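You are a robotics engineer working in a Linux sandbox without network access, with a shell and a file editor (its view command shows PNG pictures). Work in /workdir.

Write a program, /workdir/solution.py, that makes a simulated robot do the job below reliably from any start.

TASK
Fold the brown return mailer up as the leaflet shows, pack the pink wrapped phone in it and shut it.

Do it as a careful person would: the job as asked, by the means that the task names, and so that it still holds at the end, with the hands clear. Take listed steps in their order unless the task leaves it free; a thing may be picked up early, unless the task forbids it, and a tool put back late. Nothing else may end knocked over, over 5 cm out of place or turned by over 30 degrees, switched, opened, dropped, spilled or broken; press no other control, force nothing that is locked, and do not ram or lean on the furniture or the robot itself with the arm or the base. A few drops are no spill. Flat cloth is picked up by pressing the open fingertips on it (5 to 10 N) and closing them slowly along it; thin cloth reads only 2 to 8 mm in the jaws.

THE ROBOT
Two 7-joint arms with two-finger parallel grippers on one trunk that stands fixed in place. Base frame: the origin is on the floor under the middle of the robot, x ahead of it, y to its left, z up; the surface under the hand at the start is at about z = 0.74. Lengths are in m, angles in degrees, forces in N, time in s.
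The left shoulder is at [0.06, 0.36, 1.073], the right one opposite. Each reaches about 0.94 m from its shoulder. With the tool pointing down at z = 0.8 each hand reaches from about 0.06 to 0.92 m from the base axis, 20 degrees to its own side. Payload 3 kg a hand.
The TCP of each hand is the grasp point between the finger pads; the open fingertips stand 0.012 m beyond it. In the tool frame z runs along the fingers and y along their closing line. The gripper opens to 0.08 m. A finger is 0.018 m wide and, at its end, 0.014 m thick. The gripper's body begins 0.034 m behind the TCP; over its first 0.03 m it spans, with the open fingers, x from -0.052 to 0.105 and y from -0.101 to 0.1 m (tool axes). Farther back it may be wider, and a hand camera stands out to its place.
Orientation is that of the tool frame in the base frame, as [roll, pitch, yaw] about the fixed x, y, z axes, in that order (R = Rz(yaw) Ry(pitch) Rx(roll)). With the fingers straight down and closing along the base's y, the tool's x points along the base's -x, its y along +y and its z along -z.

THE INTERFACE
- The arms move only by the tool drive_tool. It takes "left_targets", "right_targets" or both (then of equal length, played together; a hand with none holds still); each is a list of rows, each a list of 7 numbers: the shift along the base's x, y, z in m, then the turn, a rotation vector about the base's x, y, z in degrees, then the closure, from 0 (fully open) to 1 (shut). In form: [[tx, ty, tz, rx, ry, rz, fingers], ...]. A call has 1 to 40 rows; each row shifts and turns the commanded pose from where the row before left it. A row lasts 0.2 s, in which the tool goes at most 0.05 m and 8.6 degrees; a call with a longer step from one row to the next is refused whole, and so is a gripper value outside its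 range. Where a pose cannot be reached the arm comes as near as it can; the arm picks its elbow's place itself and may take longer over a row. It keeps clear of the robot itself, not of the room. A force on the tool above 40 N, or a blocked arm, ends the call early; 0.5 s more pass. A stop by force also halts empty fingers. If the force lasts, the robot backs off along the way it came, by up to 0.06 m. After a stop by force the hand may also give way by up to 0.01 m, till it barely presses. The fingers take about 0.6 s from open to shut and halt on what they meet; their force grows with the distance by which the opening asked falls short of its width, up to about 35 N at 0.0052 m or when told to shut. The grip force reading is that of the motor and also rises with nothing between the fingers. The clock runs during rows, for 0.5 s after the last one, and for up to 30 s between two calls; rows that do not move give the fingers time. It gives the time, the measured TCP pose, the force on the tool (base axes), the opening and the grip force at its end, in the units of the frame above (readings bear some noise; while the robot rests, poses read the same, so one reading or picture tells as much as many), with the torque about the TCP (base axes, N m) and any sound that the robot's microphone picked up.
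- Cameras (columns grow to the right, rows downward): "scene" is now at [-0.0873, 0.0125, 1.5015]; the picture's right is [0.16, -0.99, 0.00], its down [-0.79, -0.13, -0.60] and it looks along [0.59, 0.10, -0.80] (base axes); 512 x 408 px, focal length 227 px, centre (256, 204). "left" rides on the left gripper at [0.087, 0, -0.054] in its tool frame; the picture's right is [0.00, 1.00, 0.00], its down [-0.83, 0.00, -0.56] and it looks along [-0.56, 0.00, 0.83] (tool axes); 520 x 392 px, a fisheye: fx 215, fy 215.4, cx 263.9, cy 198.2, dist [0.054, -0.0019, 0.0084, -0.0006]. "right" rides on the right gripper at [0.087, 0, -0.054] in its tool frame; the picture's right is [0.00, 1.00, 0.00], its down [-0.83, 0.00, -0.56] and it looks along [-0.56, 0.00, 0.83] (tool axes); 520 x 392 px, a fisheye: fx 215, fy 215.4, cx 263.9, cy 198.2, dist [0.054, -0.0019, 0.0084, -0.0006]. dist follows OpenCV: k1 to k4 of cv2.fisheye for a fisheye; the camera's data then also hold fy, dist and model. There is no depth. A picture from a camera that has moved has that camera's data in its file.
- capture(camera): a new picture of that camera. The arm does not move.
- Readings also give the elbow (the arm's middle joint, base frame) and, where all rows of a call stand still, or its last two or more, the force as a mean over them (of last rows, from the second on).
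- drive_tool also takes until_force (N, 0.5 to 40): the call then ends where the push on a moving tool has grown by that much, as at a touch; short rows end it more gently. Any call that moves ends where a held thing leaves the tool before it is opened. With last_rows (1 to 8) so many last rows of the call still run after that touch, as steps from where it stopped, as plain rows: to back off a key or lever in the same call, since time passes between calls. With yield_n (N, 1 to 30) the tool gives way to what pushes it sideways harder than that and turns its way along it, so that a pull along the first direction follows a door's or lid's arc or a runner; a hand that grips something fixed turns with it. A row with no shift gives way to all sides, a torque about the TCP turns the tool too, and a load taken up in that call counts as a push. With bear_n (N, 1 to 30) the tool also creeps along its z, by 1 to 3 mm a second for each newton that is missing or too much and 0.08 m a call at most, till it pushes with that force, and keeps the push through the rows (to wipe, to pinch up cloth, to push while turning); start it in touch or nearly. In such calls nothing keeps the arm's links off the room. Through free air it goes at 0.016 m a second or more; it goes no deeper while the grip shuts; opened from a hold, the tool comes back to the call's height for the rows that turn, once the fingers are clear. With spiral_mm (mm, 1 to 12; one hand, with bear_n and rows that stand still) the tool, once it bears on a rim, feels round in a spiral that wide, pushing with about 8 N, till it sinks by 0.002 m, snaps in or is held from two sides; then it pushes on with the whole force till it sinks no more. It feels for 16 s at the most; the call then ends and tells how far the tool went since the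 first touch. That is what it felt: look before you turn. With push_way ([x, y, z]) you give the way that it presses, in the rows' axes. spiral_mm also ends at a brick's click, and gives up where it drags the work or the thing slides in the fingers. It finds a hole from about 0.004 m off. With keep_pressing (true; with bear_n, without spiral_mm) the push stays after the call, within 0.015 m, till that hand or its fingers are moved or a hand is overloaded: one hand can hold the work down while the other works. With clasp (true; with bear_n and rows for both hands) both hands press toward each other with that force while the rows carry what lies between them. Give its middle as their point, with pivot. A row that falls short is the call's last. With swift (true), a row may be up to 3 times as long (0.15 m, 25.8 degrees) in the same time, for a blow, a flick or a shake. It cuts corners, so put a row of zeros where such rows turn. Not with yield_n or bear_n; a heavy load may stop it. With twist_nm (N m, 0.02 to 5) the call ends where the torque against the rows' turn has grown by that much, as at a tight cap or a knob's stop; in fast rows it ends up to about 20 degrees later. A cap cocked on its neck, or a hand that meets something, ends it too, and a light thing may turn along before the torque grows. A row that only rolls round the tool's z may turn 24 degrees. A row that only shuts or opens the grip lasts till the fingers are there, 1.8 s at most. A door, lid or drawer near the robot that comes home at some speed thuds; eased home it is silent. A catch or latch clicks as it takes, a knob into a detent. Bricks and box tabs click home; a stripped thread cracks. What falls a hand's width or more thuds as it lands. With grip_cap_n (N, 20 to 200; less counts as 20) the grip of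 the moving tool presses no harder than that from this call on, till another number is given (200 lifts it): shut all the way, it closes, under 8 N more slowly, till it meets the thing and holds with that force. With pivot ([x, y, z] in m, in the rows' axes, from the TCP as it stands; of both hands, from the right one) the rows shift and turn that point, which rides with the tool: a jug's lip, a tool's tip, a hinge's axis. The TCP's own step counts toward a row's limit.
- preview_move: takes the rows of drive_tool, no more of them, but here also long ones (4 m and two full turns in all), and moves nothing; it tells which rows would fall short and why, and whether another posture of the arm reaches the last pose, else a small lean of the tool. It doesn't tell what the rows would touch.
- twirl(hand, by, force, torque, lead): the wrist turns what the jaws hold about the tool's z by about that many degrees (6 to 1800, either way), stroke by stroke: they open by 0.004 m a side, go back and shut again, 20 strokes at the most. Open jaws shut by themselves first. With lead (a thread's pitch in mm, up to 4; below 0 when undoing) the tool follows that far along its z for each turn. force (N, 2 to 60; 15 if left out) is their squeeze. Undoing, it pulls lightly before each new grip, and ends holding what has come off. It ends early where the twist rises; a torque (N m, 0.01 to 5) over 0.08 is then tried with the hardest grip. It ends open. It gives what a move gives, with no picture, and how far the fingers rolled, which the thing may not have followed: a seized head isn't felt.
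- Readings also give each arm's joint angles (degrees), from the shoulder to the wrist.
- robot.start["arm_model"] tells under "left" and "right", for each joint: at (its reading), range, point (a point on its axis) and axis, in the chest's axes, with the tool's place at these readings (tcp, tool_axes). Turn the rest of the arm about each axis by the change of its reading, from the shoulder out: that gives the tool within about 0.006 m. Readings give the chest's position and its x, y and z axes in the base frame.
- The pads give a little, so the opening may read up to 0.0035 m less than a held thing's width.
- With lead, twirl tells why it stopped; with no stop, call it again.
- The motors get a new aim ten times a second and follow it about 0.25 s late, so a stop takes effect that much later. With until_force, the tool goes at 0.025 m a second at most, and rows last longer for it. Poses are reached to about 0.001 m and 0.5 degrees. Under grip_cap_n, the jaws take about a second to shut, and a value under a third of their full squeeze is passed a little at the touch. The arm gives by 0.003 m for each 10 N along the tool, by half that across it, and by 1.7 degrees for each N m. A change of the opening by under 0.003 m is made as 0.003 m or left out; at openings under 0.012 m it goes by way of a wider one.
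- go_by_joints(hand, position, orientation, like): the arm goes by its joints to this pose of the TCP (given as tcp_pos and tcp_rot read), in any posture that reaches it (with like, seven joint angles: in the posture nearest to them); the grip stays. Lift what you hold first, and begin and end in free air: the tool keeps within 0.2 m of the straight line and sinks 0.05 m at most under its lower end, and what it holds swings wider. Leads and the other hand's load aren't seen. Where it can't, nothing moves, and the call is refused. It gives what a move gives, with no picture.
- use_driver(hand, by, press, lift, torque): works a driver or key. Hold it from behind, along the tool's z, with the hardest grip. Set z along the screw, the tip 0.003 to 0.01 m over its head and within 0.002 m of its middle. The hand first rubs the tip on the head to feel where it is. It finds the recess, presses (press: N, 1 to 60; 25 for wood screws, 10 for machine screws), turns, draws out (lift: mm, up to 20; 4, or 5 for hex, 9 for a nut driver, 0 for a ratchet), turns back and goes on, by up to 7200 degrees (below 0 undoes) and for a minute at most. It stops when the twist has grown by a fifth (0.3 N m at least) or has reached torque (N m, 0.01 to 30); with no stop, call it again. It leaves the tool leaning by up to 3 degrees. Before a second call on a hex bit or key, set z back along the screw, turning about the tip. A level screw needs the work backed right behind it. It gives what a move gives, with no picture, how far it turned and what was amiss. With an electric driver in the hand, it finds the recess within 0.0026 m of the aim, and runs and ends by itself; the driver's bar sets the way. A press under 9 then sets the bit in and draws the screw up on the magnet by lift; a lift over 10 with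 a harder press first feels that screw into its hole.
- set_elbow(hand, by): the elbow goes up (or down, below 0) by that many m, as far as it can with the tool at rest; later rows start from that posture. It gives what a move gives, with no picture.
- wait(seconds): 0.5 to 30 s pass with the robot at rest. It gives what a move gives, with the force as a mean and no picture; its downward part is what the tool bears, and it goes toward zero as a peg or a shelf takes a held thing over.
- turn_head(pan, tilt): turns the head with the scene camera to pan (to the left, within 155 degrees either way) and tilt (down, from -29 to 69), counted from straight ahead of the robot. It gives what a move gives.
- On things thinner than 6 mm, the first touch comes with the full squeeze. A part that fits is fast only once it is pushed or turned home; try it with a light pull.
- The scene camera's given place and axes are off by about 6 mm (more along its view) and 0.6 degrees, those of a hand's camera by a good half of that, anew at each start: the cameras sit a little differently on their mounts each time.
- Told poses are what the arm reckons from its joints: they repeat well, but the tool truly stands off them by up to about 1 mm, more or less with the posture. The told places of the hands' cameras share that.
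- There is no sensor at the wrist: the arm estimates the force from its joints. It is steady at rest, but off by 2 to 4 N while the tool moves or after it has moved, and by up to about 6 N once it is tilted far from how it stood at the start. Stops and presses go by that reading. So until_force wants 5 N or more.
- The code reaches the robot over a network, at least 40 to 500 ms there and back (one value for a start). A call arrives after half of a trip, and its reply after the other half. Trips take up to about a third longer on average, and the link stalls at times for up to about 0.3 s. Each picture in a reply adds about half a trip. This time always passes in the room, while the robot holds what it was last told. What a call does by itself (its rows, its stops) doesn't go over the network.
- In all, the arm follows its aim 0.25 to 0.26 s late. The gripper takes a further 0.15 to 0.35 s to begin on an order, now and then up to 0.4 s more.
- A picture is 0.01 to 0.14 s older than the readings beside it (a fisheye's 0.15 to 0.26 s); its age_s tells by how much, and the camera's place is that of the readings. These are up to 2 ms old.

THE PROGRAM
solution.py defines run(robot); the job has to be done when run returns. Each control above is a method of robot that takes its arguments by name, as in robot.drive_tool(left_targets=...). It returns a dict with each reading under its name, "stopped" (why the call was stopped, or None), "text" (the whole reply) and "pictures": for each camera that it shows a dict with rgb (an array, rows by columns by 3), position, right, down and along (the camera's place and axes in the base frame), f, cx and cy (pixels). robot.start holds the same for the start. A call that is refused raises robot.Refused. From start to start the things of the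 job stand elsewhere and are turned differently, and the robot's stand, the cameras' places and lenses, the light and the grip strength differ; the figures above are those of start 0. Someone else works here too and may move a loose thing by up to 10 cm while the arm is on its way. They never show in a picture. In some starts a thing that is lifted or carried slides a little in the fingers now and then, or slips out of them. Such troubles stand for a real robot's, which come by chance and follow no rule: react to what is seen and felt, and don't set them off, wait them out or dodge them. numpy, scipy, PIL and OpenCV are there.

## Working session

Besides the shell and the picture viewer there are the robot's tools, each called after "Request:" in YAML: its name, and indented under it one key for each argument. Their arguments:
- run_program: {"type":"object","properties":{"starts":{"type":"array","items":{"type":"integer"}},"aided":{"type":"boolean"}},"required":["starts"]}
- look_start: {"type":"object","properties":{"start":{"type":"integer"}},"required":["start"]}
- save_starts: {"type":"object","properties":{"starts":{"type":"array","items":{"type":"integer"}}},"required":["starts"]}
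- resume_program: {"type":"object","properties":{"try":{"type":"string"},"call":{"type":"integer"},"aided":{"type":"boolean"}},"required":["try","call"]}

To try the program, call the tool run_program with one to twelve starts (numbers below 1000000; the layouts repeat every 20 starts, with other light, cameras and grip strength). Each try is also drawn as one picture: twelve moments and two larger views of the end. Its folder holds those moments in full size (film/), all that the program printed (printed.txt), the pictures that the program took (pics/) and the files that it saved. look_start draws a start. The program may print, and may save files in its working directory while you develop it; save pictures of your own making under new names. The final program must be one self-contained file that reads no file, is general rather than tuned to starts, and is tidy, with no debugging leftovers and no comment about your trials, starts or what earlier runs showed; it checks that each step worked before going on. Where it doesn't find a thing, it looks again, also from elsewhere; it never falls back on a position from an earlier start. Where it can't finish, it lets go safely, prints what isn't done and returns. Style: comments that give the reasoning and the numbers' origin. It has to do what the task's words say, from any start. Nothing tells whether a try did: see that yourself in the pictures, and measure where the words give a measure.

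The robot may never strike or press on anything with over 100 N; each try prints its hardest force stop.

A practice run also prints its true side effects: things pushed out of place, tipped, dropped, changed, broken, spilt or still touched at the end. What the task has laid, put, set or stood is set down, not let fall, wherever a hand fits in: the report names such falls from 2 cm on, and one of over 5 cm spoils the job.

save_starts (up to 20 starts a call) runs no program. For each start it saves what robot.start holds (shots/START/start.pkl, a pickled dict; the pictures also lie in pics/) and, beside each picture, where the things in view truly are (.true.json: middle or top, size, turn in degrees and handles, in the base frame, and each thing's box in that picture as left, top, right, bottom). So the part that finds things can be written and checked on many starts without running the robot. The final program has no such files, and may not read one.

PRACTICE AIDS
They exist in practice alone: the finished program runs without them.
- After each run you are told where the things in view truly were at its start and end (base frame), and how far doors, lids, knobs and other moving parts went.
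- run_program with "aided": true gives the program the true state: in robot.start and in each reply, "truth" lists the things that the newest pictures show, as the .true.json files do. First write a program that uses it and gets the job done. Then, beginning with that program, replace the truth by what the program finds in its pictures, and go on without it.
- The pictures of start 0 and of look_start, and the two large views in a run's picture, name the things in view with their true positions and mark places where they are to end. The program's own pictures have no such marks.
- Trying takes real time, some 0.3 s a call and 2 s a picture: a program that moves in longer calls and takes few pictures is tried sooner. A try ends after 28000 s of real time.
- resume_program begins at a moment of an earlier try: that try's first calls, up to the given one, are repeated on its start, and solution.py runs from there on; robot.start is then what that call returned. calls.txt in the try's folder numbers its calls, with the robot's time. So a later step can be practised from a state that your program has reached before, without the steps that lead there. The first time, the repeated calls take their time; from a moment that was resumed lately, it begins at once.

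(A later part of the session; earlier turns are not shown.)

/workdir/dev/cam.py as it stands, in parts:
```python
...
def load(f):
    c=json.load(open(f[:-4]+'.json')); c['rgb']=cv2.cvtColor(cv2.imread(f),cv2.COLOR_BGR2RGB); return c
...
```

```bash
cd /workdir; cat tmp/lg.py; python3 tmp/lg.py 105_start14 60 150 -b | cut -c1-220
```

```text
import sys,json,glob,numpy as np
from scipy.spatial.transform import Rotation
run=(glob.glob('/workdir/runs/'+sys.argv[1])+glob.glob('/workdir/runs/'+sys.argv[1]+'*'))[0]; a,b=int(sys.argv[2]),int(sys.argv[3])
SHORT={'left ':'L','right ':'R','front ':'f','back ':'b','outer wall':'out','inner wall':'inn','wall top':'top','lid wing':'wing','tuck flap':'tuck'}
def short(n):
    n=n.replace('brown return mailer ','')
    for k,v in SHORT.items(): n=n.replace(k,v)
    return n
f=lambda v,d=0:','.join('%.*f'%(d,x) for x in v)
shown={}; M=None; prev={}
for l in open(run+'/log.jsonl'):
    e=json.loads(l); ch=[]
    for t in e.get('truth',[]):
        k=short(t['name'])
        if k=='brown return mailer': M=t
        if 'now' in t and abs(t['now']-shown.get(k,0))>1.5 and e['n']>=a: ch.append('%s=%d'%(k,round(t['now']))); shown[k]=t['now']
    if not a<=e['n']<=b or 'left_tcp_pos' not in e or e['call']=='capture': continue
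    o=np.array([0,0,740.]); R=np.eye(3)
    if M and '-b' not in sys.argv: o[:2]=np.multiply(M['centre'][:2],1000); R=Rotation.from_euler('z',M['yaw'],degrees=True).as_matrix()
    s=''
    for h in('left','right'):
        x='%s:%s F%s w%.0f'%(h[0],f(R.T@(np.multiply(e[h+'_tcp_pos'],1000)-o)),f(R.T@e[h+'_ft_force']),1000*e[h+'_gripper_width'])
        if '-q' in sys.argv: x+=' q'+f(e[h+'_joint angles'])
        if x!=prev.get(h): s+=x+' '
        prev[h]=x
    print(e['n'],e['call'][:4],'%.0f'%e['t'],s,*ch,'|',M and f([*np.multiply(M['centre'][:2],1000),M['yaw']]),*[x[:200] for x in e['extra'] if x!='stopped: no' and 'joints allow' not in x])
60 driv 89 l:438,422,13 F1,0,-0 w0 r:323,123,13 F0,-1,-0 w0  | 380,272,-135 stopped in row 21 (right hand): the force on the tool passed its limit at 40 N (the readings are from after the stop); the commanded pose is now
61 driv 90 l:438,424,13 F2,1,0 w14 r:323,122,13 F-0,-2,-1 w0  | 382,271,-137 stopped in row 1 (left hand): the force on the tool passed its limit at 40 N (the readings are from after the stop); the commanded pose is now 
62 driv 92 l:438,425,14 F2,5,2 w27 r:322,120,13 F-2,-4,1 w0  | 384,269,-137
63 driv 95 l:437,423,221 F1,-1,-1 w27 r:322,122,13 F-0,1,0 w0  | 383,272,-137
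64 driv 96 l:437,423,220 F1,-1,-1 w27 r:323,122,13 F0,1,0 w14  | 382,273,-137
65 driv 99 l:437,423,220 F2,-0,-1 w27 r:323,121,220 F-1,1,-2 w14  | 382,273,-137
66 driv 102 l:407,546,220 F1,-0,-1 w80 r:409,226,220 F-0,1,-1 w80  | 382,273,-137
70 driv 108 l:444,425,221 F1,-1,-1 w0 r:320,120,220 F-1,1,0 w0  | 382,273,-137
71 driv 110 l:445,426,84 F-0,-1,0 w0 r:320,120,84 F-1,1,-1 w0  | 382,273,-137
72 go_b 111 l:445,426,84 F1,-1,-0 w0 r:320,120,84 F-1,1,-2 w0  | 382,273,-137
76 driv 114 l:446,421,14 F4,5,0 w0 r:319,127,13 F-2,-7,1 w0  | 382,274,-137
77 driv 119 l:438,504,14 F1,-1,-0 w0 r:323,203,13 F-1,1,-1 w0  | 379,355,-136 stopped in row 21 (right hand): the force on the tool passed its limit at 40 N (the readings are from after the stop); the commanded pose is n
78 driv 121 l:438,505,14 F2,4,-0 w14 r:323,202,13 F-2,-6,0 w0  | 382,351,-137
79 driv 124 l:437,503,220 F0,-1,-0 w14 r:322,204,13 F-1,1,-1 w0  | 380,354,-136
80 driv 125 l:437,503,221 F0,-1,0 w14 r:322,204,13 F-1,1,-1 w14  | 375,360,-136
81 driv 128 l:437,503,220 F0,-1,1 w14 r:323,204,221 F0,2,-0 w14  | 375,360,-136
82 driv 130 l:409,546,220 F1,-1,0 w80 r:409,227,220 F-0,2,-1 w80  | 375,360,-136
86 driv 137 l:435,514,220 F1,-1,-0 w0 r:317,206,220 F-0,1,-1 w0  | 375,360,-136
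87 driv 139 l:435,514,83 F1,-0,0 w0 r:316,206,83 F-0,1,0 w0  | 375,360,-136
91 driv 142 l:435,509,14 F4,6,-1 w0 r:316,212,13 F-2,-7,2 w0  | 375,360,-136
92 driv 148 l:343,556,14 F1,6,-0 w0 r:392,240,13 F0,-5,0 w0  | 367,398,-105
93 driv 150 l:340,560,53 F-0,-1,-1 w0 r:395,235,53 F0,1,-2 w0  | 367,397,-105
94 driv 152 l:339,559,220 F2,-1,-0 w0 r:394,235,220 F0,2,-1 w0  | 367,397,-105
95 driv 153 l:409,546,220 F1,-0,1 w80 r:409,227,220 F-1,1,-1 w80  | 367,397,-105
99 driv 159 l:503,486,220 F0,-1,0 w0 r:335,249,220 F-1,1,-1 w0  | 367,397,-105
100 go_b 160 l:503,486,220 F1,-1,-1 w0  | 367,397,-105
101 driv 162 l:599,428,220 F1,-2,-1 w0 r:261,271,220 F-0,0,-1 w0  | 367,397,-105
102 go_b 165 l:598,428,220 F0,-0,-0 w0 r:261,271,220 F-1,1,-2 w0  | 367,397,-105
103 driv 167 l:598,428,84 F1,-1,1 w0 r:261,271,84 F-0,1,0 w0  | 367,397,-105
104 go_b 169 l:598,428,84 F0,-1,1 w0 r:261,271,84 F-0,0,-0 w0  | 367,397,-105
105 go_b 170 l:599,429,84 F2,-3,-0 w0 r:261,271,84 F0,1,-0 w0  | 367,397,-105
106 go_b 171 l:598,429,84 F1,-0,-2 w0  | 367,397,-105
107 go_b 172 l:598,428,84 F1,0,-2 w0 r:260,271,83 F0,0,-1 w0  | 367,397,-105
111 driv 176 l:593,424,14 F3,-0,-1 w0 r:268,274,13 F-2,0,-1 w0  | 367,399,-106
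112 driv 184 l:472,552,14 F0,-1,-1 w0 r:403,201,14 F-2,1,-0 w0  | 361,355,-52
113 driv 190 l:414,566,14 F-1,2,-0 w0 r:520,224,14 F-1,-1,-0 w0  | 409,340,-24
114 driv 191 l:411,573,54 F1,-0,-0 w0 r:524,218,54 F0,1,-2 w0  | 409,340,-24
115 go_b 192 l:411,574,54 F0,-2,-0 w0 r:523,218,54 F0,1,-2 w0  | 409,340,-24
116 driv 194 l:409,571,220 F1,-1,-0 w0 r:523,218,220 F0,2,1 w0  | 409,340,-24
117 driv 197 l:428,538,220 F1,-1,-0 w80 r:428,218,220 F0,2,-1 w80  | 409,340,-24
121 go_b 202 l:427,538,220 F1,-2,0 w80 r:428,218,220 F0,1,-1 w80  | 409,340,-24
122 go_b 203  | 409,340,-24
123 driv 204 l:504,517,220 F-0,0,-1 w0 r:335,281,220 F1,1,-1 w0  | 409,340,-24
124 driv 208 l:580,494,220 F1,-1,0 w0 r:252,336,221 F-1,2,-0 w0  | 409,340,-24 right hand out of reach, approached as far as the arm can: row 3 (row 3: the arm would meet the other arm; short by 0.012 m and 1.0 degrees)
125 driv 210 l:580,496,84 F1,-1,-0 w0 r:242,343,84 F0,1,-1 w0  | 409,340,-24
126 go_b 210 l:580,496,84 F1,-2,-0 w0  | 409,340,-24
130 driv 212 l:580,495,60 F-0,-2,1 w0 r:242,343,77 F0,1,-0 w0  | 409,340,-24 right hand out of reach, approached as far as the arm can: row 1 (row 1: the arm would meet the robot's body; short by 0.018 m and 0.0 degrees)
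131 driv 213 l:580,495,60 F0,-2,1 w14  | 409,340,-24
132 driv 216 l:580,495,220 F1,-1,0 w14 r:242,343,77 F0,1,-1 w0  | 409,340,-24
133 driv 217 r:242,343,77 F0,2,-1 w14  | 409,340,-24
134 driv 219 l:580,495,220 F1,-1,1 w14 r:242,343,161 F1,1,-2 w14  | 409,340,-24 right hand out of reach, approached as far as the arm can: row 7 (row 7: the arm would meet the other arm; short by 0.015 m and 0.0 degrees)
135 driv 221 r:242,343,161 F1,1,-2 w28  | 409,340,-24
136 driv 222  | 409,340,-24 right hand out of reach, approached as far as the arm can: row 1 (row 1: the arm would meet the other arm; short by 0.011 m and 0.0 degrees)
137 go_b 223 l:580,496,220 F-0,-1,1 w14 r:242,344,161 F1,1,-2 w28  | 409,340,-24
138 go_b 224 l:580,495,220 F1,-1,-0 w14 r:242,343,161 F1,1,-2 w28  | 409,340,-24
139 driv 226 l:580,496,221 F1,-2,-0 w14 r:242,343,220 F-0,0,-2 w28  | 409,340,-24
140 driv 228 l:503,518,221 F-1,-1,0 w80 r:334,281,220 F-0,2,-0 w80  | 409,340,-24
141 go_b 229 l:502,518,221 F1,-1,0 w80 r:334,281,220 F-0,2,0 w80  | 409,340,-24
142 go_b 230 l:502,518,221 F1,-2,-1 w80 r:334,281,220 F-0,2,-0 w80  | 409,340,-24
143 go_b 232 l:502,518,221 F2,-1,0 w80  | 409,340,-24
144 driv 233 l:426,538,221 F1,-2,2 w80 r:426,219,221 F-0,2,-0 w80  | 409,340,-24
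148 driv 239 l:503,517,221 F0,-1,-0 w0 r:334,281,220 F-0,1,-0 w0  | 409,340,-24
149 driv 242 l:580,495,220 F2,-1,1 w0 r:261,329,220 F1,1,-1 w0  | 409,340,-24 right hand out of reach, approached as far as the arm can: row 3 (row 3: the arm would meet the other arm; short by 0.025 m and 3.0 degrees)
150 go_b 244 l:580,495,220 F1,-0,0 w0  | 409,340,-24
```

```bash
cd /workdir; for s in 9 14 18 19; do head -c 900 runs/105_start$s/printed.txt; echo; done
cat > tmp/aimz.py <<'E'
import sys,json,glob,numpy as np
run=glob.glob('/workdir/runs/'+sys.argv[1])[0]
aim={}; aim2={}
for l in open(run+'/log.jsonl'):
    e=json.loads(l)
    if 'left_tcp_pos' not in e or e['call']=='capture': continue
    if e['n']>int(sys.argv[2]): break
    rd={h:1000*np.array(e[h+'_tcp_pos']) for h in('left','right')}
    if not aim: aim={h:rd[h].copy() for h in rd}; aim2={h:rd[h].copy() for h in rd}
    if 'pos' in e: h=e['pos'][0]; aim[h]=rd[h].copy(); aim2[h]=1000*np.array(e['pos'][1])
    for h,s in e['sum'].items(): aim[h]=aim[h]+1000*np.array(s); aim2[h]=aim2[h]+1000*np.array(s)
    bad=e.get('stopped') or any('out of reach' in x for x in e['extra'])
    if bad:
        for h in e['sum']: aim[h]=rd[h].copy(); aim2[h]=rd[h].copy()
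    if min(rd[h][2] for h in rd)<756: print(e['n'],'STOP' if bad else '', *['%s z%.1f  d1 %s d2 %s'%(h[0],rd[h][2]-752.4,np.round(rd[h]-aim[h],1),np.round(rd[h]-aim2[h],1)) for h in rd])
E
python3 tmp/aimz.py 105_start14 120; python3 tmp/aimz.py 105_start19 120;  python3 tmp/aimz.py 105_start9 120
```

```text
  spots ['450,110', '475,90', '430,90'] tab 739.9,740.2
 2:n50 414,143,180   ; 2:n72 396,131,-128   ; 2:n95 437,6,-15   ; 2:n113 450,109,0   ; 3:n135 450,114,-0   fwall=85/86 Rfear=9/-11;  glance -0.6,-0.1,-0.2 -> -3.0,0.6,-0.2; 4:n164 451,113,-0   bwall=85/87 Rfear=9/-11; 5:n188 478,89,-90   Rfear=9/-11; 6:n223 479,89,-90   ; 7:n258 479,89,-90   ; 8:n309 479,91,-90   Rtop=90/94; 9:n354 479,90,-89   Ltop=90/94; 10:n385 478,89,-89   ; 11:n410 429,90,-90   ; 12:n441 433,94,-93   ; 13:n474 437,90,-90   tuck=59/61; 14:n507 431,87,-89   lid=92/91;DONE

  spots ['400,110', '435,170', '360,70'] tab 740.5,740.4
 2:n51 422,246,-151   ;Trying again to slide the blank to a free spot: stopped in row 21 (right hand): the force on the tool passed its limit at 40 N (the readings are from after the stop); the commanded pose is now the measured one
 2:n69 383,274,-137   ;Trying again to slide the blank to a free spot: stopped in row 21 (right hand): the force on the tool passed its limit at 40 N (the readings are from after the stop); the commanded pose is now the measured one
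 2:n85 375,360,-136   ; 2:n98 367,397,-105   ; 2:n120 409,340,-24   ;Trying again to slide the blank to a free spot: a pose is out of reach
 2:n147 409,340,-24   ;Trying again to slide the blank to a free spot: a pose is out of reach
 2:n173 409,340,-24   ;Trying again to slide the blank to a free spot: a pose is out of reach
 2:n204 409,340,-24   ;Trying again to slide the 
  spots ['510,170', '465,260', '460,130'] tab 740.2,740.6
Trying again to slide the blank to a free spot: a pose is out of reach
 2:n66 591,123,167   ;Trying again to slide the blank to a free spot: a pose is out of reach
 2:n86 591,123,167   ;Trying again to slide the blank to a free spot: a pose is out of reach
 2:n105 591,123,167   ;Trying again to slide the blank to a free spot: a pose is out of reach
 2:n123 591,123,167   ;Trying again to slide the blank to a free spot: a pose is out of reach
 2:n142 591,123,167   ;Trying again to slide the blank to a free spot: a pose is out of reach
 2:n160 591,123,167   ;Trying again to slide the blank to a free spot: a pose is out of reach
 2:n179 591,123,167   ;Trying again to slide the blank to a free spot: a pose is out of reach
 2:n197 591,123,167   ;Trying again to slide the blank to a free spot: a pose is out of reach
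 2:n216 591,123,167  
  spots ['420,110', '455,140', '370,80'] tab 740.2,740.0
 2:n52 358,84,-77   ;Trying again to slide the blank to a free spot: stopped in row 11 (left hand): the force on the tool passed its limit at 40 N (the readings are from after the stop); the commanded pose is now the measured one
 2:n75 357,62,-77   ;Trying again to slide the blank to a free spot: stopped in row 16 (right hand): the force on the tool passed its limit at 40 N (the readings are from after the stop); the commanded pose is now the measured one
 2:n91 362,15,-70   ; 2:n110 398,-8,-7   ; 2:n125 420,109,0   ; 3:n150 420,112,0   fwall=88/87; 4:n180 420,111,-0   bwall=86/88; 5:n205 458,140,-90   ; 6:n242 458,140,-90   ; 7:n273 457,140,-90   ; 8:n318 456,140,-90   Rtop=90/90; 9:n366 454,141,-90   Ltop=90/92;Trying again to pack the phone: the phone has slipped out of the jaws
 10:n398 474,147,-74   ;Trying again to pack the 
59  l z0.7  d1 [ 1.6  2.3 -0.8] d2 [ 1.5  2.2 -0.2] r z0.5  d1 [-0.  -1.5 -0.9] d2 [-0.4 -1.1 -0.7]
60 STOP l z0.5  d1 [0. 0. 0.] d2 [0. 0. 0.] r z0.2  d1 [0. 0. 0.] d2 [0. 0. 0.]
61 STOP l z0.4  d1 [0. 0. 0.] d2 [0. 0. 0.] r z0.3  d1 [ 0.  -0.9  0.1] d2 [ 0.  -0.9  0.1]
62  l z1.4  d1 [0.3 1.  1. ] d2 [0.3 1.  1. ] r z0.2  d1 [-0.7 -2.2  0. ] d2 [-0.7 -2.2  0. ]
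63  l z208.6  d1 [-0.6 -0.8  0.5] d2 [-0.6 -0.8  0.5] r z0.3  d1 [-0.1 -0.5  0.1] d2 [-0.1 -0.5  0.1]
64  l z208.1  d1 [-0.4 -0.9  0. ] d2 [-0.4 -0.9  0. ] r z0.3  d1 [ 0.  -0.6  0.1] d2 [ 0.  -0.6  0.1]
76  l z1.3  d1 [ 0.9  1.7 -0.2] d2 [ 0.8  2.  -0.1] r z0.4  d1 [-0.3 -2.5 -0.9] d2 [-0.3 -2.5 -0.9]
77 STOP l z1.9  d1 [0. 0. 0.] d2 [0. 0. 0.] r z0.6  d1 [0. 0. 0.] d2 [0. 0. 0.]
78  l z2.0  d1 [0.6 1.  0.1] d2 [0.6 1.  0.1] r z0.4  d1 [-0.8 -0.6 -0.2] d2 [-0.8 -0.6 -0.2]
79  l z207.8  d1 [-0.1 -1.  -0.3] d2 [-0.1 -1.  -0.3] r z0.4  d1 [-1.2  0.9 -0.2] d2 [-1.2  0.9 -0.2]
80  l z208.2  d1 [ 0.  -0.3  0.1] d2 [ 0.  -0.3  0.1] r z0.4  d1 [-1.1  0.9 -0.2] d2 [-1.1  0.9 -0.2]
91  l z1.5  d1 [1.1 1.8 0. ] d2 [1.1 1.8 0. ] r z0.4  d1 [-1.6 -1.1 -1.2] d2 [-1.6 -1.1 -1.2]
92  l z1.4  d1 [-0.   1.9 -0.1] d2 [-0.   1.9 -0.1] r z0.3  d1 [ 0.3 -1.1 -1.3] d2 [ 0.3 -1.1 -1.3]
111  l z1.6  d1 [ 0.9 -0.1  0.1] d2 [ 0.2  0.1 -0.4] r z0.9  d1 [-0.  -0.1 -0.5] d2 [-0.6 -0.3 -0.6]
112  l z1.4  d1 [ 1.2  0.1 -0.1] d2 [ 0.5  0.3 -0.6] r z1.5  d1 [ 0.4 -0.   0.1] d2 [-0.2 -0.2  0. ]
113  l z1.5  d1 [1.2 0.4 0. ] d2 [ 0.5  0.6 -0.5] r z1.3  d1 [ 0.3 -0.6 -0.1] d2 [-0.3 -0.8 -0.2]
64  l z0.0  d1 [ 0.4  2.3 -1.2] d2 [ 0.3  1.6 -0.7] r z0.8  d1 [-0.  -1.5 -0.2] d2 [-0.3 -1.6 -0.3]
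65 STOP l z0.2  d1 [0. 0. 0.] d2 [0. 0. 0.] r z0.4  d1 [0. 0. 0.] d2 [0. 0. 0.]
66  l z0.1  d1 [ 0.7  1.4 -0.1] d2 [ 0.7  1.4 -0.1] r z0.0  d1 [ 0.5 -1.6 -0.4] d2 [ 0.5 -1.6 -0.4]
67  l z208.2  d1 [-0.6 -0.9  0.4] d2 [-0.6 -0.9  0.4] r z0.1  d1 [ 0.4  1.3 -0.3] d2 [ 0.4  1.3 -0.3]
68  l z207.8  d1 [-0.9 -0.9  0. ] d2 [-0.9 -0.9  0. ] r z0.2  d1 [ 0.3  1.4 -0.2] d2 [ 0.3  1.4 -0.2]
82  l z0.7  d1 [ 1.   1.1 -0.5] d2 [ 1.   1.1 -0.5] r z-0.2  d1 [-0.7 -2.8 -1.2] d2 [-0.3 -2.7 -0.6]
83 STOP l z0.3  d1 [0. 0. 0.] d2 [0. 0. 0.] r z0.1  d1 [0. 0. 0.] d2 [0. 0. 0.]
84  l z0.3  d1 [0.7 2.8 0. ] d2 [0.7 2.8 0. ] r z-0.1  d1 [ 0.1 -2.7 -0.2] d2 [ 0.1 -2.7 -0.2]
85  l z208.4  d1 [-0.2 -0.4  0.6] d2 [-0.2 -0.4  0.6] r z0.0  d1 [ 0.   0.8 -0.1] d2 [ 0.   0.8 -0.1]
86  l z208.2  d1 [-0.5 -0.3  0.4] d2 [-0.5 -0.3  0.4] r z0.0  d1 [-0.1  0.8 -0.1] d2 [-0.1  0.8 -0.1]
97  l z0.6  d1 [-0.9  1.1 -0.6] d2 [-0.9  1.1 -0.6] r z0.5  d1 [-0.3 -1.7 -0.6] d2 [-0.3 -1.7 -0.6]
98  l z0.1  d1 [-2.1  0.5 -1.1] d2 [-2.1  0.5 -1.1] r z0.5  d1 [ 0.3 -1.  -0.6] d2 [ 0.3 -1.  -0.6]
99  l z0.3  d1 [-2.8  0.3 -0.9] d2 [-2.8  0.3 -0.9] r z0.6  d1 [ 0.1 -0.7 -0.5] d2 [ 0.1 -0.7 -0.5]
117  l z0.8  d1 [ 0.4  0.2 -0.4] d2 [ 0.6  0.4 -0.4] r z0.1  d1 [-0.3 -0.6 -0.9] d2 [-0.3 -0.3 -0.6]
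118  l z1.0  d1 [-0.3  0.1 -0.2] d2 [-0.1  0.3 -0.2] r z0.2  d1 [-0.6 -0.5 -0.8] d2 [-0.6 -0.2 -0.5]
63  l z0.7  d1 [-0.1  1.5 -0.2] d2 [ 0.2  1.2 -0.1] r z1.3  d1 [-1.3 -0.2  0.1] d2 [-1.1 -0.5  0. ]
64  l z0.7  d1 [-0.3  1.8 -0.2] d2 [ 0.   1.5 -0.1] r z0.5  d1 [ 0.8 -0.2 -0.7] d2 [ 1.  -0.5 -0.8]
65  l z0.6  d1 [-1.3  1.5 -0.3] d2 [-1.   1.2 -0.2] r z0.6  d1 [-0.2 -0.6 -0.6] d2 [ 0.  -0.9 -0.7]
84  l z0.4  d1 [ 1.7  0.8 -0.5] d2 [ 1.2  0.9 -0.6] r z0.7  d1 [-1.3 -0.7 -0.5] d2 [-1.6 -0.6 -0.4]
85  l z0.3  d1 [ 0.5  1.2 -0.6] d2 [ 0.   1.3 -0.7] r z0.2  d1 [ 0.7 -2.2 -1. ] d2 [ 0.4 -2.1 -0.9]
86  l z0.2  d1 [-1.2  1.2 -0.7] d2 [-1.7  1.3 -0.8] r z1.2  d1 [ 1.9 -2.3  0. ] d2 [ 1.6 -2.2  0.1]
87  l z-0.1  d1 [-1.6  0.6 -1. ] d2 [-2.1  0.7 -1.1] r z0.9  d1 [ 2.6 -2.3 -0.3] d2 [ 2.3 -2.2 -0.2]
105  l z0.0  d1 [ 0.7  0.9 -0.9] d2 [ 0.6  0.6 -0.6] r z0.6  d1 [-0.6 -0.6 -0.6] d2 [-0.1 -0.8 -0.4]
106  l z0.4  d1 [ 0.2  0.5 -0.5] d2 [ 0.1  0.2 -0.2] r z0.7  d1 [-0.8  0.2 -0.5] d2 [-0.3 -0.  -0.3]
120  l z4.9  d1 [0.5 0.6 6.4] d2 [0.4 0.3 6.7] r z2.9  d1 [-0.8  0.1  0.4] d2 [-0.3 -0.1  0.6]
```

```bash
cd /workdir; ls runs/105_start14 runs/105_start14/film; python3 tmp/v1.py 105_start14 69; cat tmp/v1.py
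```

```text
runs/105_start14:
calls.txt
film
film.png
log.jsonl
looks.pkl
pics
printed.txt
snap_120.pkl
snap_147.pkl
snap_173.pkl
snap_204.pkl
snap_239.pkl
snap_33.pkl
snap_51.pkl
snap_69.pkl
snap_85.pkl
snap_98.pkl
solution.py

runs/105_start14/film:
00_0s.png
01_27s.png
02_48s.png
03_76s.png
04_101s.png
05_130s.png
06_153s.png
07_197s.png
08_233s.png
09_298s.png
10_332s.png
11_364s.png
locate 0.9972527472527473 
exec(open('/workdir/dev/off.py').read())
run,n=sys.argv[1],int(sys.argv[2])
for e,views,t,T in looks(run):
    if e['n']==n:
        w=Watch.__new__(Watch); w.box=e['box']; w.loose=e['loose']; r=w.locate(views) if e['tag']=='locate' else fit(views,e['box'],dict(x=3.,y=3.,yaw=1.),(7,5,3,3))
        s=r.state if r else e['box']
        print(e['tag'],r and r.support(),' '.join('%s %d>%d/%d'%(TN[k],e['box'][k],s[k],t[k]) for k in CREASES if k in e['loose'] or abs(s[k]-t[k])>4))
        rows=[]
        for st in (s,t):
            ims=[]
            for v in views:
                im=draw(v,st,3); p=v.pixels(rim(st)[0])*3; c=((p.min(0)+p.max(0))/2).astype(int); h=int(max(np.ptp(p,axis=0))/2+15)
                im=cv2.getRectSubPix(im,(2*h,2*h),tuple(map(float,c))); ims.append(cv2.resize(im,(430,430),interpolation=cv2.INTER_AREA))
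            rows.append(np.hstack(ims))
        cv2.imwrite('/workdir/tmp/v.png',np.vstack(rows))
```

View /workdir/tmp/v.png

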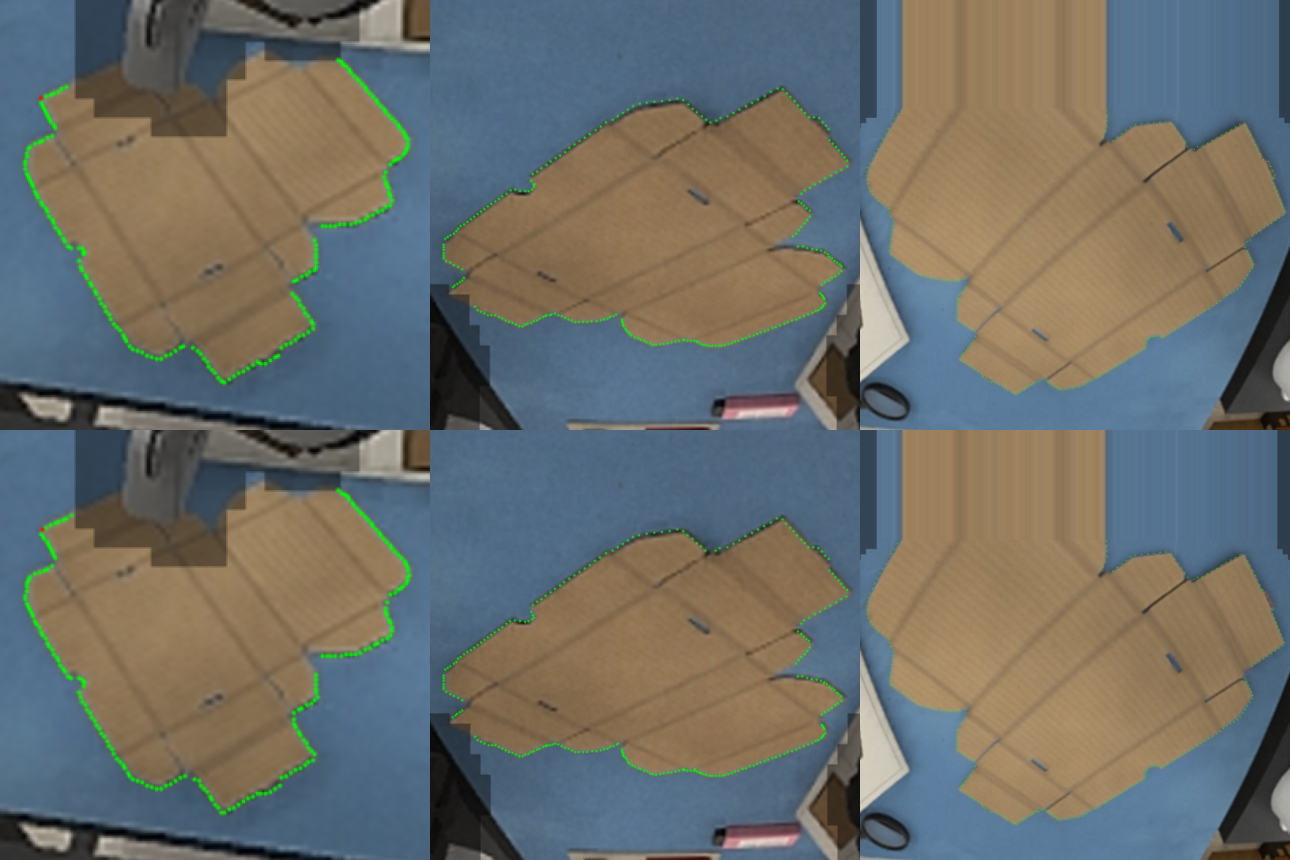

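```bash
cd /workdir; python3 tmp/lg.py 105_start18 33 88 -b -q | cut -c1-330
```

```text
34 driv 46 l:580,236,220 F1,0,1 w80 q111,-22,-97,135,-43,37,44 r:684,-106,220 F2,1,-3 w80 q-22,39,54,99,-41,57,61  | 590,121,167
35 driv 48 l:579,235,220 F0,-0,1 w80 q111,-22,-97,135,-43,37,44 r:788,-127,220 F-2,1,-0 w80 q-8,55,44,63,-37,74,62  | 590,121,167
36 driv 50 l:579,235,220 F0,0,1 w80 q111,-22,-97,135,-43,37,44 r:787,-127,97 F-2,0,-2 w80 q-7,64,41,65,-41,64,64  | 590,121,167
38 driv 51 l:579,235,220 F0,-0,1 w80 q111,-22,-97,135,-43,37,44 r:788,-126,220 F-2,0,-0 w80 q-8,56,45,62,-37,75,62  | 590,121,167
39 driv 54 l:579,236,220 F0,0,0 w80 q111,-22,-97,135,-43,37,44 r:608,-253,278 F-0,1,-0 w80 q-65,28,83,119,-32,61,2  | 590,121,167
40 driv 56 l:579,235,220 F-0,-0,0 w80 q111,-22,-97,135,-43,37,44 r:429,-380,336 F-2,1,1 w80 q-115,62,125,145,-46,84,-53  | 590,121,167
41 turn 58 l:579,236,220 F-0,-0,0 w80 q111,-22,-97,135,-43,37,44  | 590,121,167
45 turn 59  | 590,121,167
46 go_b 60 l:580,236,220 F0,-0,0 w80 q111,-22,-97,135,-43,37,44 r:429,-380,336 F-2,1,2 w80 q-121,55,128,146,-41,78,-58  | 590,121,167
47 go_b 61 l:580,236,220 F0,-1,1 w80 q111,-22,-97,135,-43,37,44 r:429,-379,336 F-1,1,1 w80 q-131,46,134,147,-33,72,-65  | 590,121,167
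48 driv 64 l:580,236,220 F-0,0,-0 w80 q111,-22,-98,135,-43,37,44 r:630,-222,278 F0,0,-2 w80 q-112,-12,123,120,20,49,-30  | 590,121,167
49 driv 66 l:580,236,220 F0,-0,-0 w80 q111,-22,-97,135,-43,37,44 r:829,-63,220 F-1,2,-0 w80 q-134,-62,131,56,47,63,36  | 590,121,167
50 driv 68 l:580,236,220 F1,-0,-0 w80 q111,-22,-97,135,-43,37,44 r:861,-64,137 F-0,-0,-1 w80 q-149,-81,135,26,47,66,44  | 590,121,167 right hand out of reach, approached as far as the arm can: row 3 (row 3: joint 3 at its end (1 is at the shoulder); short by 0.043 m and 0.0 degrees)
51 driv 69 l:580,236,220 F1,0,-0 w80 q111,-22,-98,135,-43,37,44 r:862,-65,133 F-0,-0,0 w80 q-148,-80,137,28,44,65,44  | 590,121,167 right hand out of reach, approached as far as the arm can: row 1 (row 1: the arm is stretched; short by 0.039 m and 0.0 degrees)
52 driv 70 l:580,236,220 F0,0,-0 w80 q111,-22,-97,135,-43,37,44 r:862,-65,132 F-1,-0,-0 w80 q-149,-81,137,26,44,66,44  | 590,121,167 right hand out of reach, approached as far as the arm can: row 1 (row 1: the arm is stretched; short by 0.038 m and 0.0 degrees)
53 driv 71 l:580,236,220 F0,-0,0 w80 q111,-22,-97,135,-43,37,44 r:822,-65,270 F-0,1,0 w80 q-133,-58,130,57,45,66,37  | 590,121,167
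54 go_b 78 l:580,236,220 F1,-1,0 w80 q111,-22,-97,135,-43,37,44 r:430,-380,335 F0,0,0 w80 q57,-52,-51,146,-39,77,-59  | 590,121,167
55 driv 80 l:580,236,220 F1,-2,1 w80 q111,-22,-97,135,-43,37,44 r:629,-221,278 F-2,1,-0 w80 q127,-16,-112,120,-14,48,-7  | 590,121,167
56 driv 83 l:580,236,220 F0,-2,0 w80 q111,-22,-97,135,-43,37,44 r:816,-73,223 F-2,0,-2 w80 q164,-83,-90,62,-89,81,73  | 590,121,167 right hand out of reach, approached as far as the arm can: row 8 (row 8: joint 1 at its end (1 is at the shoulder); short by 0.017 m and 4.0 degrees)
57 driv 83 l:579,236,220 F0,-2,0 w80 q111,-22,-97,135,-43,37,44 r:816,-73,222 F-2,-0,-3 w80 q164,-83,-90,62,-89,81,73  | 590,121,167 right hand out of reach, approached as far as the arm can: row 1 (row 1: joint 1 at its end (1 is at the shoulder); short by 0.034 m and 1.0 degrees)
58 driv 84 l:580,236,220 F0,-2,0 w80 q111,-22,-97,135,-43,37,44 r:816,-73,221 F-1,0,-2 w80 q164,-83,-90,62,-89,81,73  | 590,121,167 right hand out of reach, approached as far as the arm can: row 1 (row 1: joint 1 at its end (1 is at the shoulder); short by 0.034 m and 1.0 degrees)
59 driv 85 r:817,-74,220 F-0,1,-2 w80 q164,-83,-90,61,-89,81,73  | 590,121,167 right hand out of reach, approached as far as the arm can: row 1 (row 1: joint 1 at its end (1 is at the shoulder); short by 0.033 m and 1.0 degrees)
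60 go_b 86 l:580,236,220 F1,-1,-0 w80 q110,-29,-95,134,-51,42,49  | 590,121,167
61 go_b 87 l:580,236,220 F1,-1,0 w80 q109,-39,-93,133,-60,49,54  | 590,121,167
62 driv 90 l:580,238,220 F1,0,-0 w80 q107,-52,-91,131,-62,54,7 r:699,-77,220 F-1,-0,-1 w80 q143,-82,-88,96,-83,76,28  | 590,121,167
63 driv 92 l:582,241,220 F0,0,-0 w80 q109,-63,-90,126,-59,65,-41 r:581,-80,220 F-1,-1,-1 w80 q133,-81,-85,115,-75,79,-22  | 590,121,167
67 driv 98 l:582,240,220 F0,0,0 w80 q109,-63,-90,126,-59,65,-41 r:709,-83,220 F-1,1,0 w80 q143,-78,-91,95,-79,73,29  | 590,121,167
68 driv 100 l:582,241,220 F0,1,0 w80 q109,-63,-90,126,-59,65,-41 r:827,-85,220 F-0,1,0 w80 q164,-84,-90,60,-90,80,72  | 590,121,167 right hand out of reach, approached as far as the arm can: row 8 (row 8: joint 1 at its end (1 is at the shoulder); short by 0.009 m and 4.0 degrees)
69 driv 101 l:582,240,220 F0,1,0 w80 q109,-63,-90,126,-59,65,-41 r:827,-85,219 F-0,2,-0 w80 q164,-84,-90,60,-90,80,72  | 590,121,167 right hand out of reach, approached as far as the arm can: row 1 (row 1: joint 1 at its end (1 is at the shoulder); short by 0.043 m and 1.0 degrees)
70 driv 102 l:582,240,220 F0,0,0 w80 q109,-63,-90,126,-59,65,-41 r:827,-85,217 F-1,1,-0 w80 q164,-84,-90,60,-90,80,72  | 590,121,167 right hand out of reach, approached as far as the arm can: row 1 (row 1: joint 1 at its end (1 is at the shoulder); short by 0.043 m and 1.0 degrees)
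71 driv 103 l:582,240,220 F0,1,0 w80 q109,-63,-90,126,-59,65,-41 r:828,-85,216 F-1,0,-1 w80 q164,-84,-90,60,-90,80,71  | 590,121,167 right hand out of reach, approached as far as the arm can: row 1 (row 1: joint 1 at its end (1 is at the shoulder); short by 0.042 m and 1.0 degrees)
72 driv 103 r:828,-86,227 F-1,-1,0 w80 q164,-82,-92,59,-87,79,71  | 590,121,167 right hand out of reach, approached as far as the arm can: row 1 (row 1: joint 1 at its end (1 is at the shoulder); short by 0.016 m and 0.0 degrees)
73 go_b 107 l:582,240,220 F-0,0,1 w80 q109,-64,-89,126,-60,66,-40 r:430,-380,335 F1,-2,-1 w80 q57,-53,-51,146,-39,77,-59  | 590,121,167
74 driv 110 l:582,240,220 F1,1,-0 w80 q109,-64,-89,126,-60,66,-40 r:634,-232,278 F-1,-2,1 w80 q126,-18,-112,119,-16,48,-7  | 590,121,167
75 driv 112 l:582,240,220 F2,1,-0 w80 q109,-64,-89,126,-60,66,-40 r:827,-92,223 F-2,-1,-1 w80 q164,-78,-97,60,-82,77,71  | 590,121,167 right hand out of reach, approached as far as the arm can: row 8 (row 8: joint 1 at its end (1 is at the shoulder); short by 0.014 m and 3.0 degrees)
76 driv 113 l:582,240,220 F1,1,-0 w80 q109,-64,-89,126,-60,66,-40 r:829,-91,220 F-0,-1,-2 w80 q164,-83,-90,59,-89,80,71  | 590,121,167 right hand out of reach, approached as far as the arm can: row 1 (row 1: joint 1 at its end (1 is at the shoulder); short by 0.03 m and 1.0 degrees)
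77 driv 114 r:829,-91,218 F-1,-1,-2 w80 q164,-83,-90,59,-89,80,72  | 590,121,167 right hand out of reach, approached as far as the arm can: row 1 (row 1: joint 1 at its end (1 is at the shoulder); short by 0.043 m and 1.0 degrees)
78 driv 114 r:829,-91,217 F-1,-1,-2 w80 q163,-83,-90,60,-89,80,72  | 590,121,167 right hand out of reach, approached as far as the arm can: row 1 (row 1: joint 1 at its end (1 is at the shoulder); short by 0.043 m and 1.0 degrees)
79 go_b 116 l:582,240,220 F1,0,0 w80 q109,-51,-93,127,-49,57,-46 r:828,-91,217 F-1,-0,-2 w80 q163,-83,-90,60,-89,80,72  | 590,121,167
80 go_b 117 l:582,240,220 F0,0,0 w80 q110,-41,-96,128,-39,50,-53 r:828,-91,217 F-1,-1,-2 w80 q164,-83,-90,59,-89,80,72  | 590,121,167
81 driv 118 l:582,240,220 F0,-0,0 w80 q110,-41,-96,128,-39,50,-53 r:829,-91,221 F-1,-2,-2 w80 q164,-83,-90,59,-89,80,71  | 590,121,167
82 driv 120 l:582,241,220 F0,-1,1 w80 q110,-41,-96,128,-39,50,-53 r:706,-85,220 F-1,-0,2 w80 q143,-82,-88,95,-83,76,27  | 590,121,167
83 driv 123 r:582,-79,220 F-1,0,-0 w80 q133,-81,-85,115,-76,79,-22  | 590,121,167
87 driv 129 l:582,241,220 F-0,-0,1 w80 q110,-41,-96,128,-39,50,-53 r:710,-81,220 F1,1,0 w80 q144,-78,-91,94,-79,73,29  | 590,121,167
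88 driv 131 l:582,241,220 F0,-1,0 w80 q110,-41,-96,128,-39,50,-53 r:826,-84,220 F-1,0,-2 w80 q164,-84,-88,60,-91,81,71  | 590,121,167 right hand out of reach, approached as far as the arm can: row 8 (row 8: joint 1 at its end (1 is at the shoulder); short by 0.011 m and 5.0 degrees)
```

```bash
cd /workdir; grep -n "PHONE_" src/30_sight.py | head; sed -n '/^class Phone/,$p' src/30_sight.py; cat > tmp/ph.py <<'E'
import json,glob,numpy as np
for s in range(20):
    f=glob.glob('/workdir/shots/%d/*scene*.true.json'%s)+glob.glob('/workdir/shots/%d/pics/*scene*.true.json'%s)
    T=json.load(open(f[0])); T=T if isinstance(T,list) else T.get('things',T)
    for t in T:
        if 'phone' in t['name']:
            c=1000*np.array(t['centre']); d=c[:2]-(60,-360)
            print(s,np.round(c),round(t['yaw']),'r',round(np.linalg.norm(d)),'off radial',round((t['yaw']-np.degrees(np.arctan2(d[1],d[0]))+90)%180-90), t.get('size') if s==0 else '')
E
python3 tmp/ph.py
```

```text
270:PHONE_LENGTH, PHONE_WIDTH, PHONE_HEIGHT = 126.0, 56.0, 22.0
279:        return block_points(-vec(PHONE_LENGTH, PHONE_WIDTH) / 2, vec(PHONE_LENGTH, PHONE_WIDTH) / 2, 14) \
302:                           for z in (PHONE_HEIGHT - 3, 5))
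307:            if abs(max(size) - SLEEVE_LENGTH) > 12 or abs(min(size) - PHONE_WIDTH) > 12:
313:            middle = vec(*middle) + along * np.sign(light[1] - light[0]) * (PHONE_LENGTH - SLEEVE_LENGTH) / 2
class Phone(NamedTuple):
    middle: np.ndarray  # in the base frame, with z = 0
    yaw: float

    def outline(self):
        return block_points(-vec(PHONE_LENGTH, PHONE_WIDTH) / 2, vec(PHONE_LENGTH, PHONE_WIDTH) / 2, 14) \
            @ spin(Z, self.yaw).T + self.middle


def find_phone(views, floor):
    """The phone, if it lies level at that height, from the nearest view that shows all of it."""
    found = []
    for view in views:
        pink = view.pink & ~view.hidden
        count, labels = cv2.connectedComponents(cv2.dilate(pink.astype(np.uint8), np.ones((3, 3), np.uint8)))
        sizes = np.bincount(labels[pink], minlength=count)
        for label in np.flatnonzero(sizes > 60):
            hull = cv2.convexHull(np.argwhere(pink & (labels == label))[:, ::-1].astype(np.int32))
            inside = cv2.fillConvexPoly(np.zeros(view.shape, np.uint8), hull, 1) > 0
            # Red parts have a pink fringe, but are red within.
            if sizes[label] < 0.25 * inside.sum() or (view.brown[inside] > 1.3).mean() > 0.1:
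                continue
            origin, rays = view.place()[0], view.rays(hull[:, 0].astype(float))
            cut_off = view.sample(view.hidden, hull + 2 * square(1, 1)[:, :2], 1.0).any()
            if cut_off or rays[:, 2].max() > -0.2:
                continue
            # A block's plan is where its silhouette, cast on its top and on its bottom, overlaps.
            top, bottom = ((origin + rays * (floor + z - origin[2]) / rays[:, 2:])[:, :2].astype(np.float32)
                           for z in (PHONE_HEIGHT - 3, 5))
            area, plan = cv2.intersectConvexConvex(top, bottom)
            if area < 100:
                continue
            middle, size, yaw = cv2.minAreaRect(plan)
            if abs(max(size) - SLEEVE_LENGTH) > 12 or abs(min(size) - PHONE_WIDTH) > 12:
                continue
            yaw += 90 * (size[0] < size[1])
            along = spin(Z, yaw) @ X
            ends = vec(*middle, floor + 17) + np.outer((1, -1), along) * (SLEEVE_LENGTH / 2 + 9)
            light = view.sample(view.picture["rgb"].max(axis=2), view.pixels(ends)[None], 255)[0]
            middle = vec(*middle) + along * np.sign(light[1] - light[0]) * (PHONE_LENGTH - SLEEVE_LENGTH) / 2
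            found.append((np.linalg.norm(middle + Z * floor - origin), Phone(middle, yaw)))
    return min(found, key=lambda entry: entry[0])[1] if found else None


0 [455. -95. 751.] -7 r 476 off radial -41 [0.126, 0.056, 0.022]
1 [ 529. -228.  751.] 158 r 487 off radial -38 
2 [ 456. -101.  751.] 1 r 473 off radial -32 
3 [502. -94. 751.] 8 r 516 off radial -23 
4 [ 482. -133.  751.] 158 r 479 off radial -50 
5 [ 368. -133.  751.] 164 r 383 off radial -52 
6 [ 407. -130.  751.] 29 r 416 off radial -5 
7 [508. -70. 751.] 84 r 534 off radial 51 
8 [614. -53. 751.] 10 r 633 off radial -19 
9 [ 456. -147.  751.] -18 r 450 off radial -46 
10 [ 396. -156.  751.] -97 r 393 off radial 52 
11 [ 513. -213.  751.] 150 r 476 off radial -48 
12 [ 404. -122.  751.] -21 r 418 off radial -56 
13 [ 400. -144.  751.] 35 r 403 off radial 3 
14 [460. -82. 751.] -178 r 487 off radial -33 
15 [818. -62. 751.] 150 r 814 off radial -51 
16 [369.  44. 751.] 97 r 509 off radial 44 
17 [ 539. -114.  751.] 156 r 538 off radial -51 
18 [ 801. -131.  751.] -29 r 776 off radial -46 
19 [ 436. -154.  751.] 120 r 429 off radial -89 
```

```bash
cd /workdir; python3 tmp/lg.py 105_start19 366 420 | grep -v go_b | cut -c1-260; python3 - <<'E'
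import json
for l in open('/workdir/runs/105_start19/log.jsonl'):
    e=json.loads(l)
    if 366<=e['n']<=400:
        for t in e.get('truth',[]):
            if 'phone' in t['name']: print(e['n'],[round(1000*x) for x in t['centre']],t.get('yaw'),{k:v for k,v in t.items() if k in('tilt','tipped')},end='; ')
E
```

```text
369 driv 779 l:-65,-54,220 F2,-0,-1 w44 r:160,15,222 F-2,0,-0 w80  | 455,141,-90
370 driv 781 l:-65,-54,111 F1,-0,1 w44 r:160,15,222 F-2,-0,1 w80  | 455,141,-90
374 driv 785 l:-65,-53,41 F2,-0,1 w44 r:160,15,222 F-2,-0,2 w80  | 455,141,-90
375 driv 786 l:-65,-52,41 F2,-0,1 w3 r:160,16,222 F-2,-0,2 w80  | 454,141,-90
376 driv 788 l:-65,-52,41 F3,-2,1 w3 r:271,86,222 F-2,0,0 w80  | 454,141,-90
377 driv 790 l:-65,-52,41 F3,-2,-0 w3 r:381,156,221 F-2,1,1 w80  | 454,141,-90
379 driv 794 l:-65,-52,41 F1,-1,-0 w3 r:382,155,98 F-2,1,0 w80  | 454,141,-90
381 driv 796 l:-65,-52,41 F2,-2,-1 w3 r:382,155,221 F-2,1,-1 w80  | 454,141,-90
382 driv 798 l:-65,-52,41 F3,-1,-1 w3 r:397,161,221 F-4,0,0 w80  | 454,141,-90
383 driv 800 l:-65,-52,41 F2,-2,1 w3 r:396,161,98 F-2,0,0 w80  | 454,141,-90
385 driv 803 r:397,162,22 F-2,-0,0 w80  | 454,141,-90
386 driv 805 l:-65,-52,41 F2,-2,0 w3 r:397,162,23 F-3,1,-0 w55  | 454,141,-90
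387 driv 807 l:-65,-52,41 F2,-0,-0 w3 r:397,161,55 F-4,0,1 w55  | 454,141,-90
388 driv 815 l:-65,-52,42 F2,0,1 w3 r:12,-4,60 F-3,-1,1 w0  bwall=86 lid=-31 | 456,142,-89 stopped in row 36 (right hand): the held thing left the tool; the commanded pose is now the measured one
389 driv 816 l:-65,-52,42 F2,1,1 w3 r:12,-2,59 F-1,-0,4 w0  lid=-34 | 456,142,-89
390 driv 818 l:-63,-55,42 F2,-2,0 w17 r:12,-4,58 F-3,1,2 w0  lid=-27 | 458,143,-90
391 driv 822 l:-82,-40,220 F3,-0,-0 w17 r:29,10,58 F-2,0,0 w0  bwall=88 lid=-18 | 444,159,-88
392 driv 823 l:-82,-40,220 F3,0,-0 w17 r:29,9,58 F-3,-0,0 w14  | 444,159,-88
393 driv 826 l:-109,-45,220 F2,-2,0 w17 r:10,-23,220 F-1,2,-2 w14  lid=-15 | 474,147,-74
394 driv 828 l:-128,1,220 F2,-2,-1 w80 r:86,-34,220 F-3,1,-0 w80  | 474,147,-74
395 driv 830 l:-146,45,220 F3,-1,0 w80 r:162,-43,220 F-2,2,1 w80  | 474,147,-74
400 driv 836 l:-66,-52,220 F1,-1,-1 w44 r:162,-43,220 F-2,2,-1 w80  | 474,147,-74
401 driv 838 l:-65,-52,112 F1,-1,-2 w44 r:162,-43,220 F-2,1,1 w80  | 474,147,-74
406 driv 845 l:-67,-48,61 F2,-1,-2 w44 r:162,-42,219 F-1,1,-1 w80  | 474,147,-74 stopped in row 4 (left hand): the force on the tool passed its limit at 42 N (the readings are from after the stop); the commanded pose is now the measured one
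407 driv 847 l:-67,-48,62 F0,-0,-2 w58 r:162,-43,220 F-1,1,-0 w80  | 474,147,-74
408 driv 852 l:-101,-51,221 F2,-2,-2 w58 r:162,-43,219 F-1,0,1 w80  | 474,147,-74
409 driv 853 l:-98,-41,221 F2,-2,-1 w58 r:162,-43,221 F-2,1,1 w80  | 474,147,-74
411 driv 857 l:-153,63,220 F2,-3,-1 w80 r:155,-26,220 F-2,1,0 w80  | 474,147,-74
416 driv 863 l:-66,-53,220 F2,-2,0 w44 r:155,-26,220 F-2,0,0 w80  | 474,147,-74
417 driv 865 l:-66,-52,111 F1,-0,-2 w44 r:155,-26,220 F-2,1,-1 w80  | 474,147,-74
366 [604, -234, 751] 120.0 {'tilt': 0}; 367 [604, -234, 751] 120.0 {'tilt': 0}; 368 [604, -234, 751] 120.0 {'tilt': 0}; 369 [604, -234, 751] 120.0 {'tilt': 0}; 370 [604, -234, 751] 120.0 {'tilt': 0}; 371 [604, -234, 751] 120.0 {'tilt': 0}; 372 [604, -234, 751] 120.0 {'tilt': 0}; 373 [604, -234, 751] 120.0 {'tilt': 0}; 374 [604, -234, 751] 120.0 {'tilt': 0}; 375 [604, -234, 751] 120.0 {'tilt': 0}; 376 [604, -234, 751] 120.0 {'tilt': 0}; 377 [604, -234, 751] 120.0 {'tilt': 0}; 378 [604, -234, 751] 120.0 {'tilt': 0}; 379 [604, -234, 751] 120.0 {'tilt': 0}; 380 [604, -234, 751] 120.0 {'tilt': 0}; 381 [604, -234, 751] 120.0 {'tilt': 0}; 382 [604, -234, 751] 120.0 {'tilt': 0}; 383 [604, -234, 751] 120.0 {'tilt': 0}; 384 [604, -234, 751] 120.0 {'tilt': 0}; 385 [604, -234, 751] 120.0 {'tilt': 0}; 386 [604, -234, 751] 120.0 {'tilt': 0}; 387 [603, -234, 783] 120.0 {'tilt': 0}; 388 [441, 167, 781] 180.0 {'tilt': 27}; 389 [442, 168, 781] -179.0 {'tilt': 27}; 390 [451, 169, 786] 177.0 {'tilt': 32}; 391 [447, 184, 799] -178.0 {'tilt': 46}; 392 [447, 184, 798] -178.0 {'tilt': 46}; 393 [455, 172, 780] -169.0 {'tilt': 26}; 394 [455, 172, 780] -169.0 {'tilt': 26}; 395 [455, 172, 780] -169.0 {'tilt': 26}; 396 [455, 172, 780] -169.0 {'tilt': 26}; 397 [455, 172, 780] -169.0 {'tilt': 26}; 398 [455, 172, 780] -169.0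 {'tilt': 26}; 399 [455, 172, 780] -169.0 {'tilt': 26}; 400 [455, 172, 780] -169.0 {'tilt': 26}; 
```

```bash
cd /workdir; ls runs/105_start19/pics | tail -42 | head -14; python3 - <<'E'
import cv2,glob,numpy as np
fs=sorted(glob.glob('/workdir/runs/105_start19/pics/*.png'))
sel=[f for f in fs if 395<=int(f.split('/')[-1][:3])<=399]
print(sel)
ims=[cv2.resize(cv2.imread(f),(620,480)) for f in sel[:3]]
cv2.imwrite('/workdir/tmp/v.png',np.hstack(ims))
E
tail -c 1500 runs/105_start19/printed.txt; grep -n "388\|387" runs/105_start19/calls.txt | cut -c1-200
```

```text
484_left.json
484_left.png
485_right.json
485_right.png
495_scene.json
495_scene.png
496_left.json
496_left.png
497_right.json
497_right.png
502_scene.json
502_scene.png
503_left.json
503_left.png
[]
  spots ['420,110', '455,140', '370,80'] tab 740.2,740.0
 2:n52 358,84,-77   ;Trying again to slide the blank to a free spot: stopped in row 11 (left hand): the force on the tool passed its limit at 40 N (the readings are from after the stop); the commanded pose is now the measured one
 2:n75 357,62,-77   ;Trying again to slide the blank to a free spot: stopped in row 16 (right hand): the force on the tool passed its limit at 40 N (the readings are from after the stop); the commanded pose is now the measured one
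 2:n91 362,15,-70   ; 2:n110 398,-8,-7   ; 2:n125 420,109,0   ; 3:n150 420,112,0   fwall=88/87; 4:n180 420,111,-0   bwall=86/88; 5:n205 458,140,-90   ; 6:n242 458,140,-90   ; 7:n273 457,140,-90   ; 8:n318 456,140,-90   Rtop=90/90; 9:n366 454,141,-90   Ltop=90/92;Trying again to pack the phone: the phone has slipped out of the jaws
 10:n398 474,147,-74   ;Trying again to pack the phone: stopped in row 4 (left hand): the force on the tool passed its limit at 42 N (the readings are from after the stop); the commanded pose is now the measured one
 10:n414 473,147,-74   ;Trying again to pack the phone: the phone is not to be seen
 10:n454 472,146,-75   ;Trying again to pack the phone: the phone is not to be seen
 10:n493 470,146,-75   ;NOT DONE pack the phone it does not work after several tries
171:171 387.5 s go_by_joints
387:387 806.7 s drive_tool
388:388 815.4 s drive_toolTraceback (most recent call last):
  File "<stdin>", line 6, in <module>
    return _nx.concatenate(arrs, 1, dtype=dtype, casting=casting)
           ~~~~~~~~~~~~~~~^^^^^^^^^^^^^^^^^^^^^^^^^^^^^^^^^^^^^^^
ValueError: need at least one array to concatenate
```

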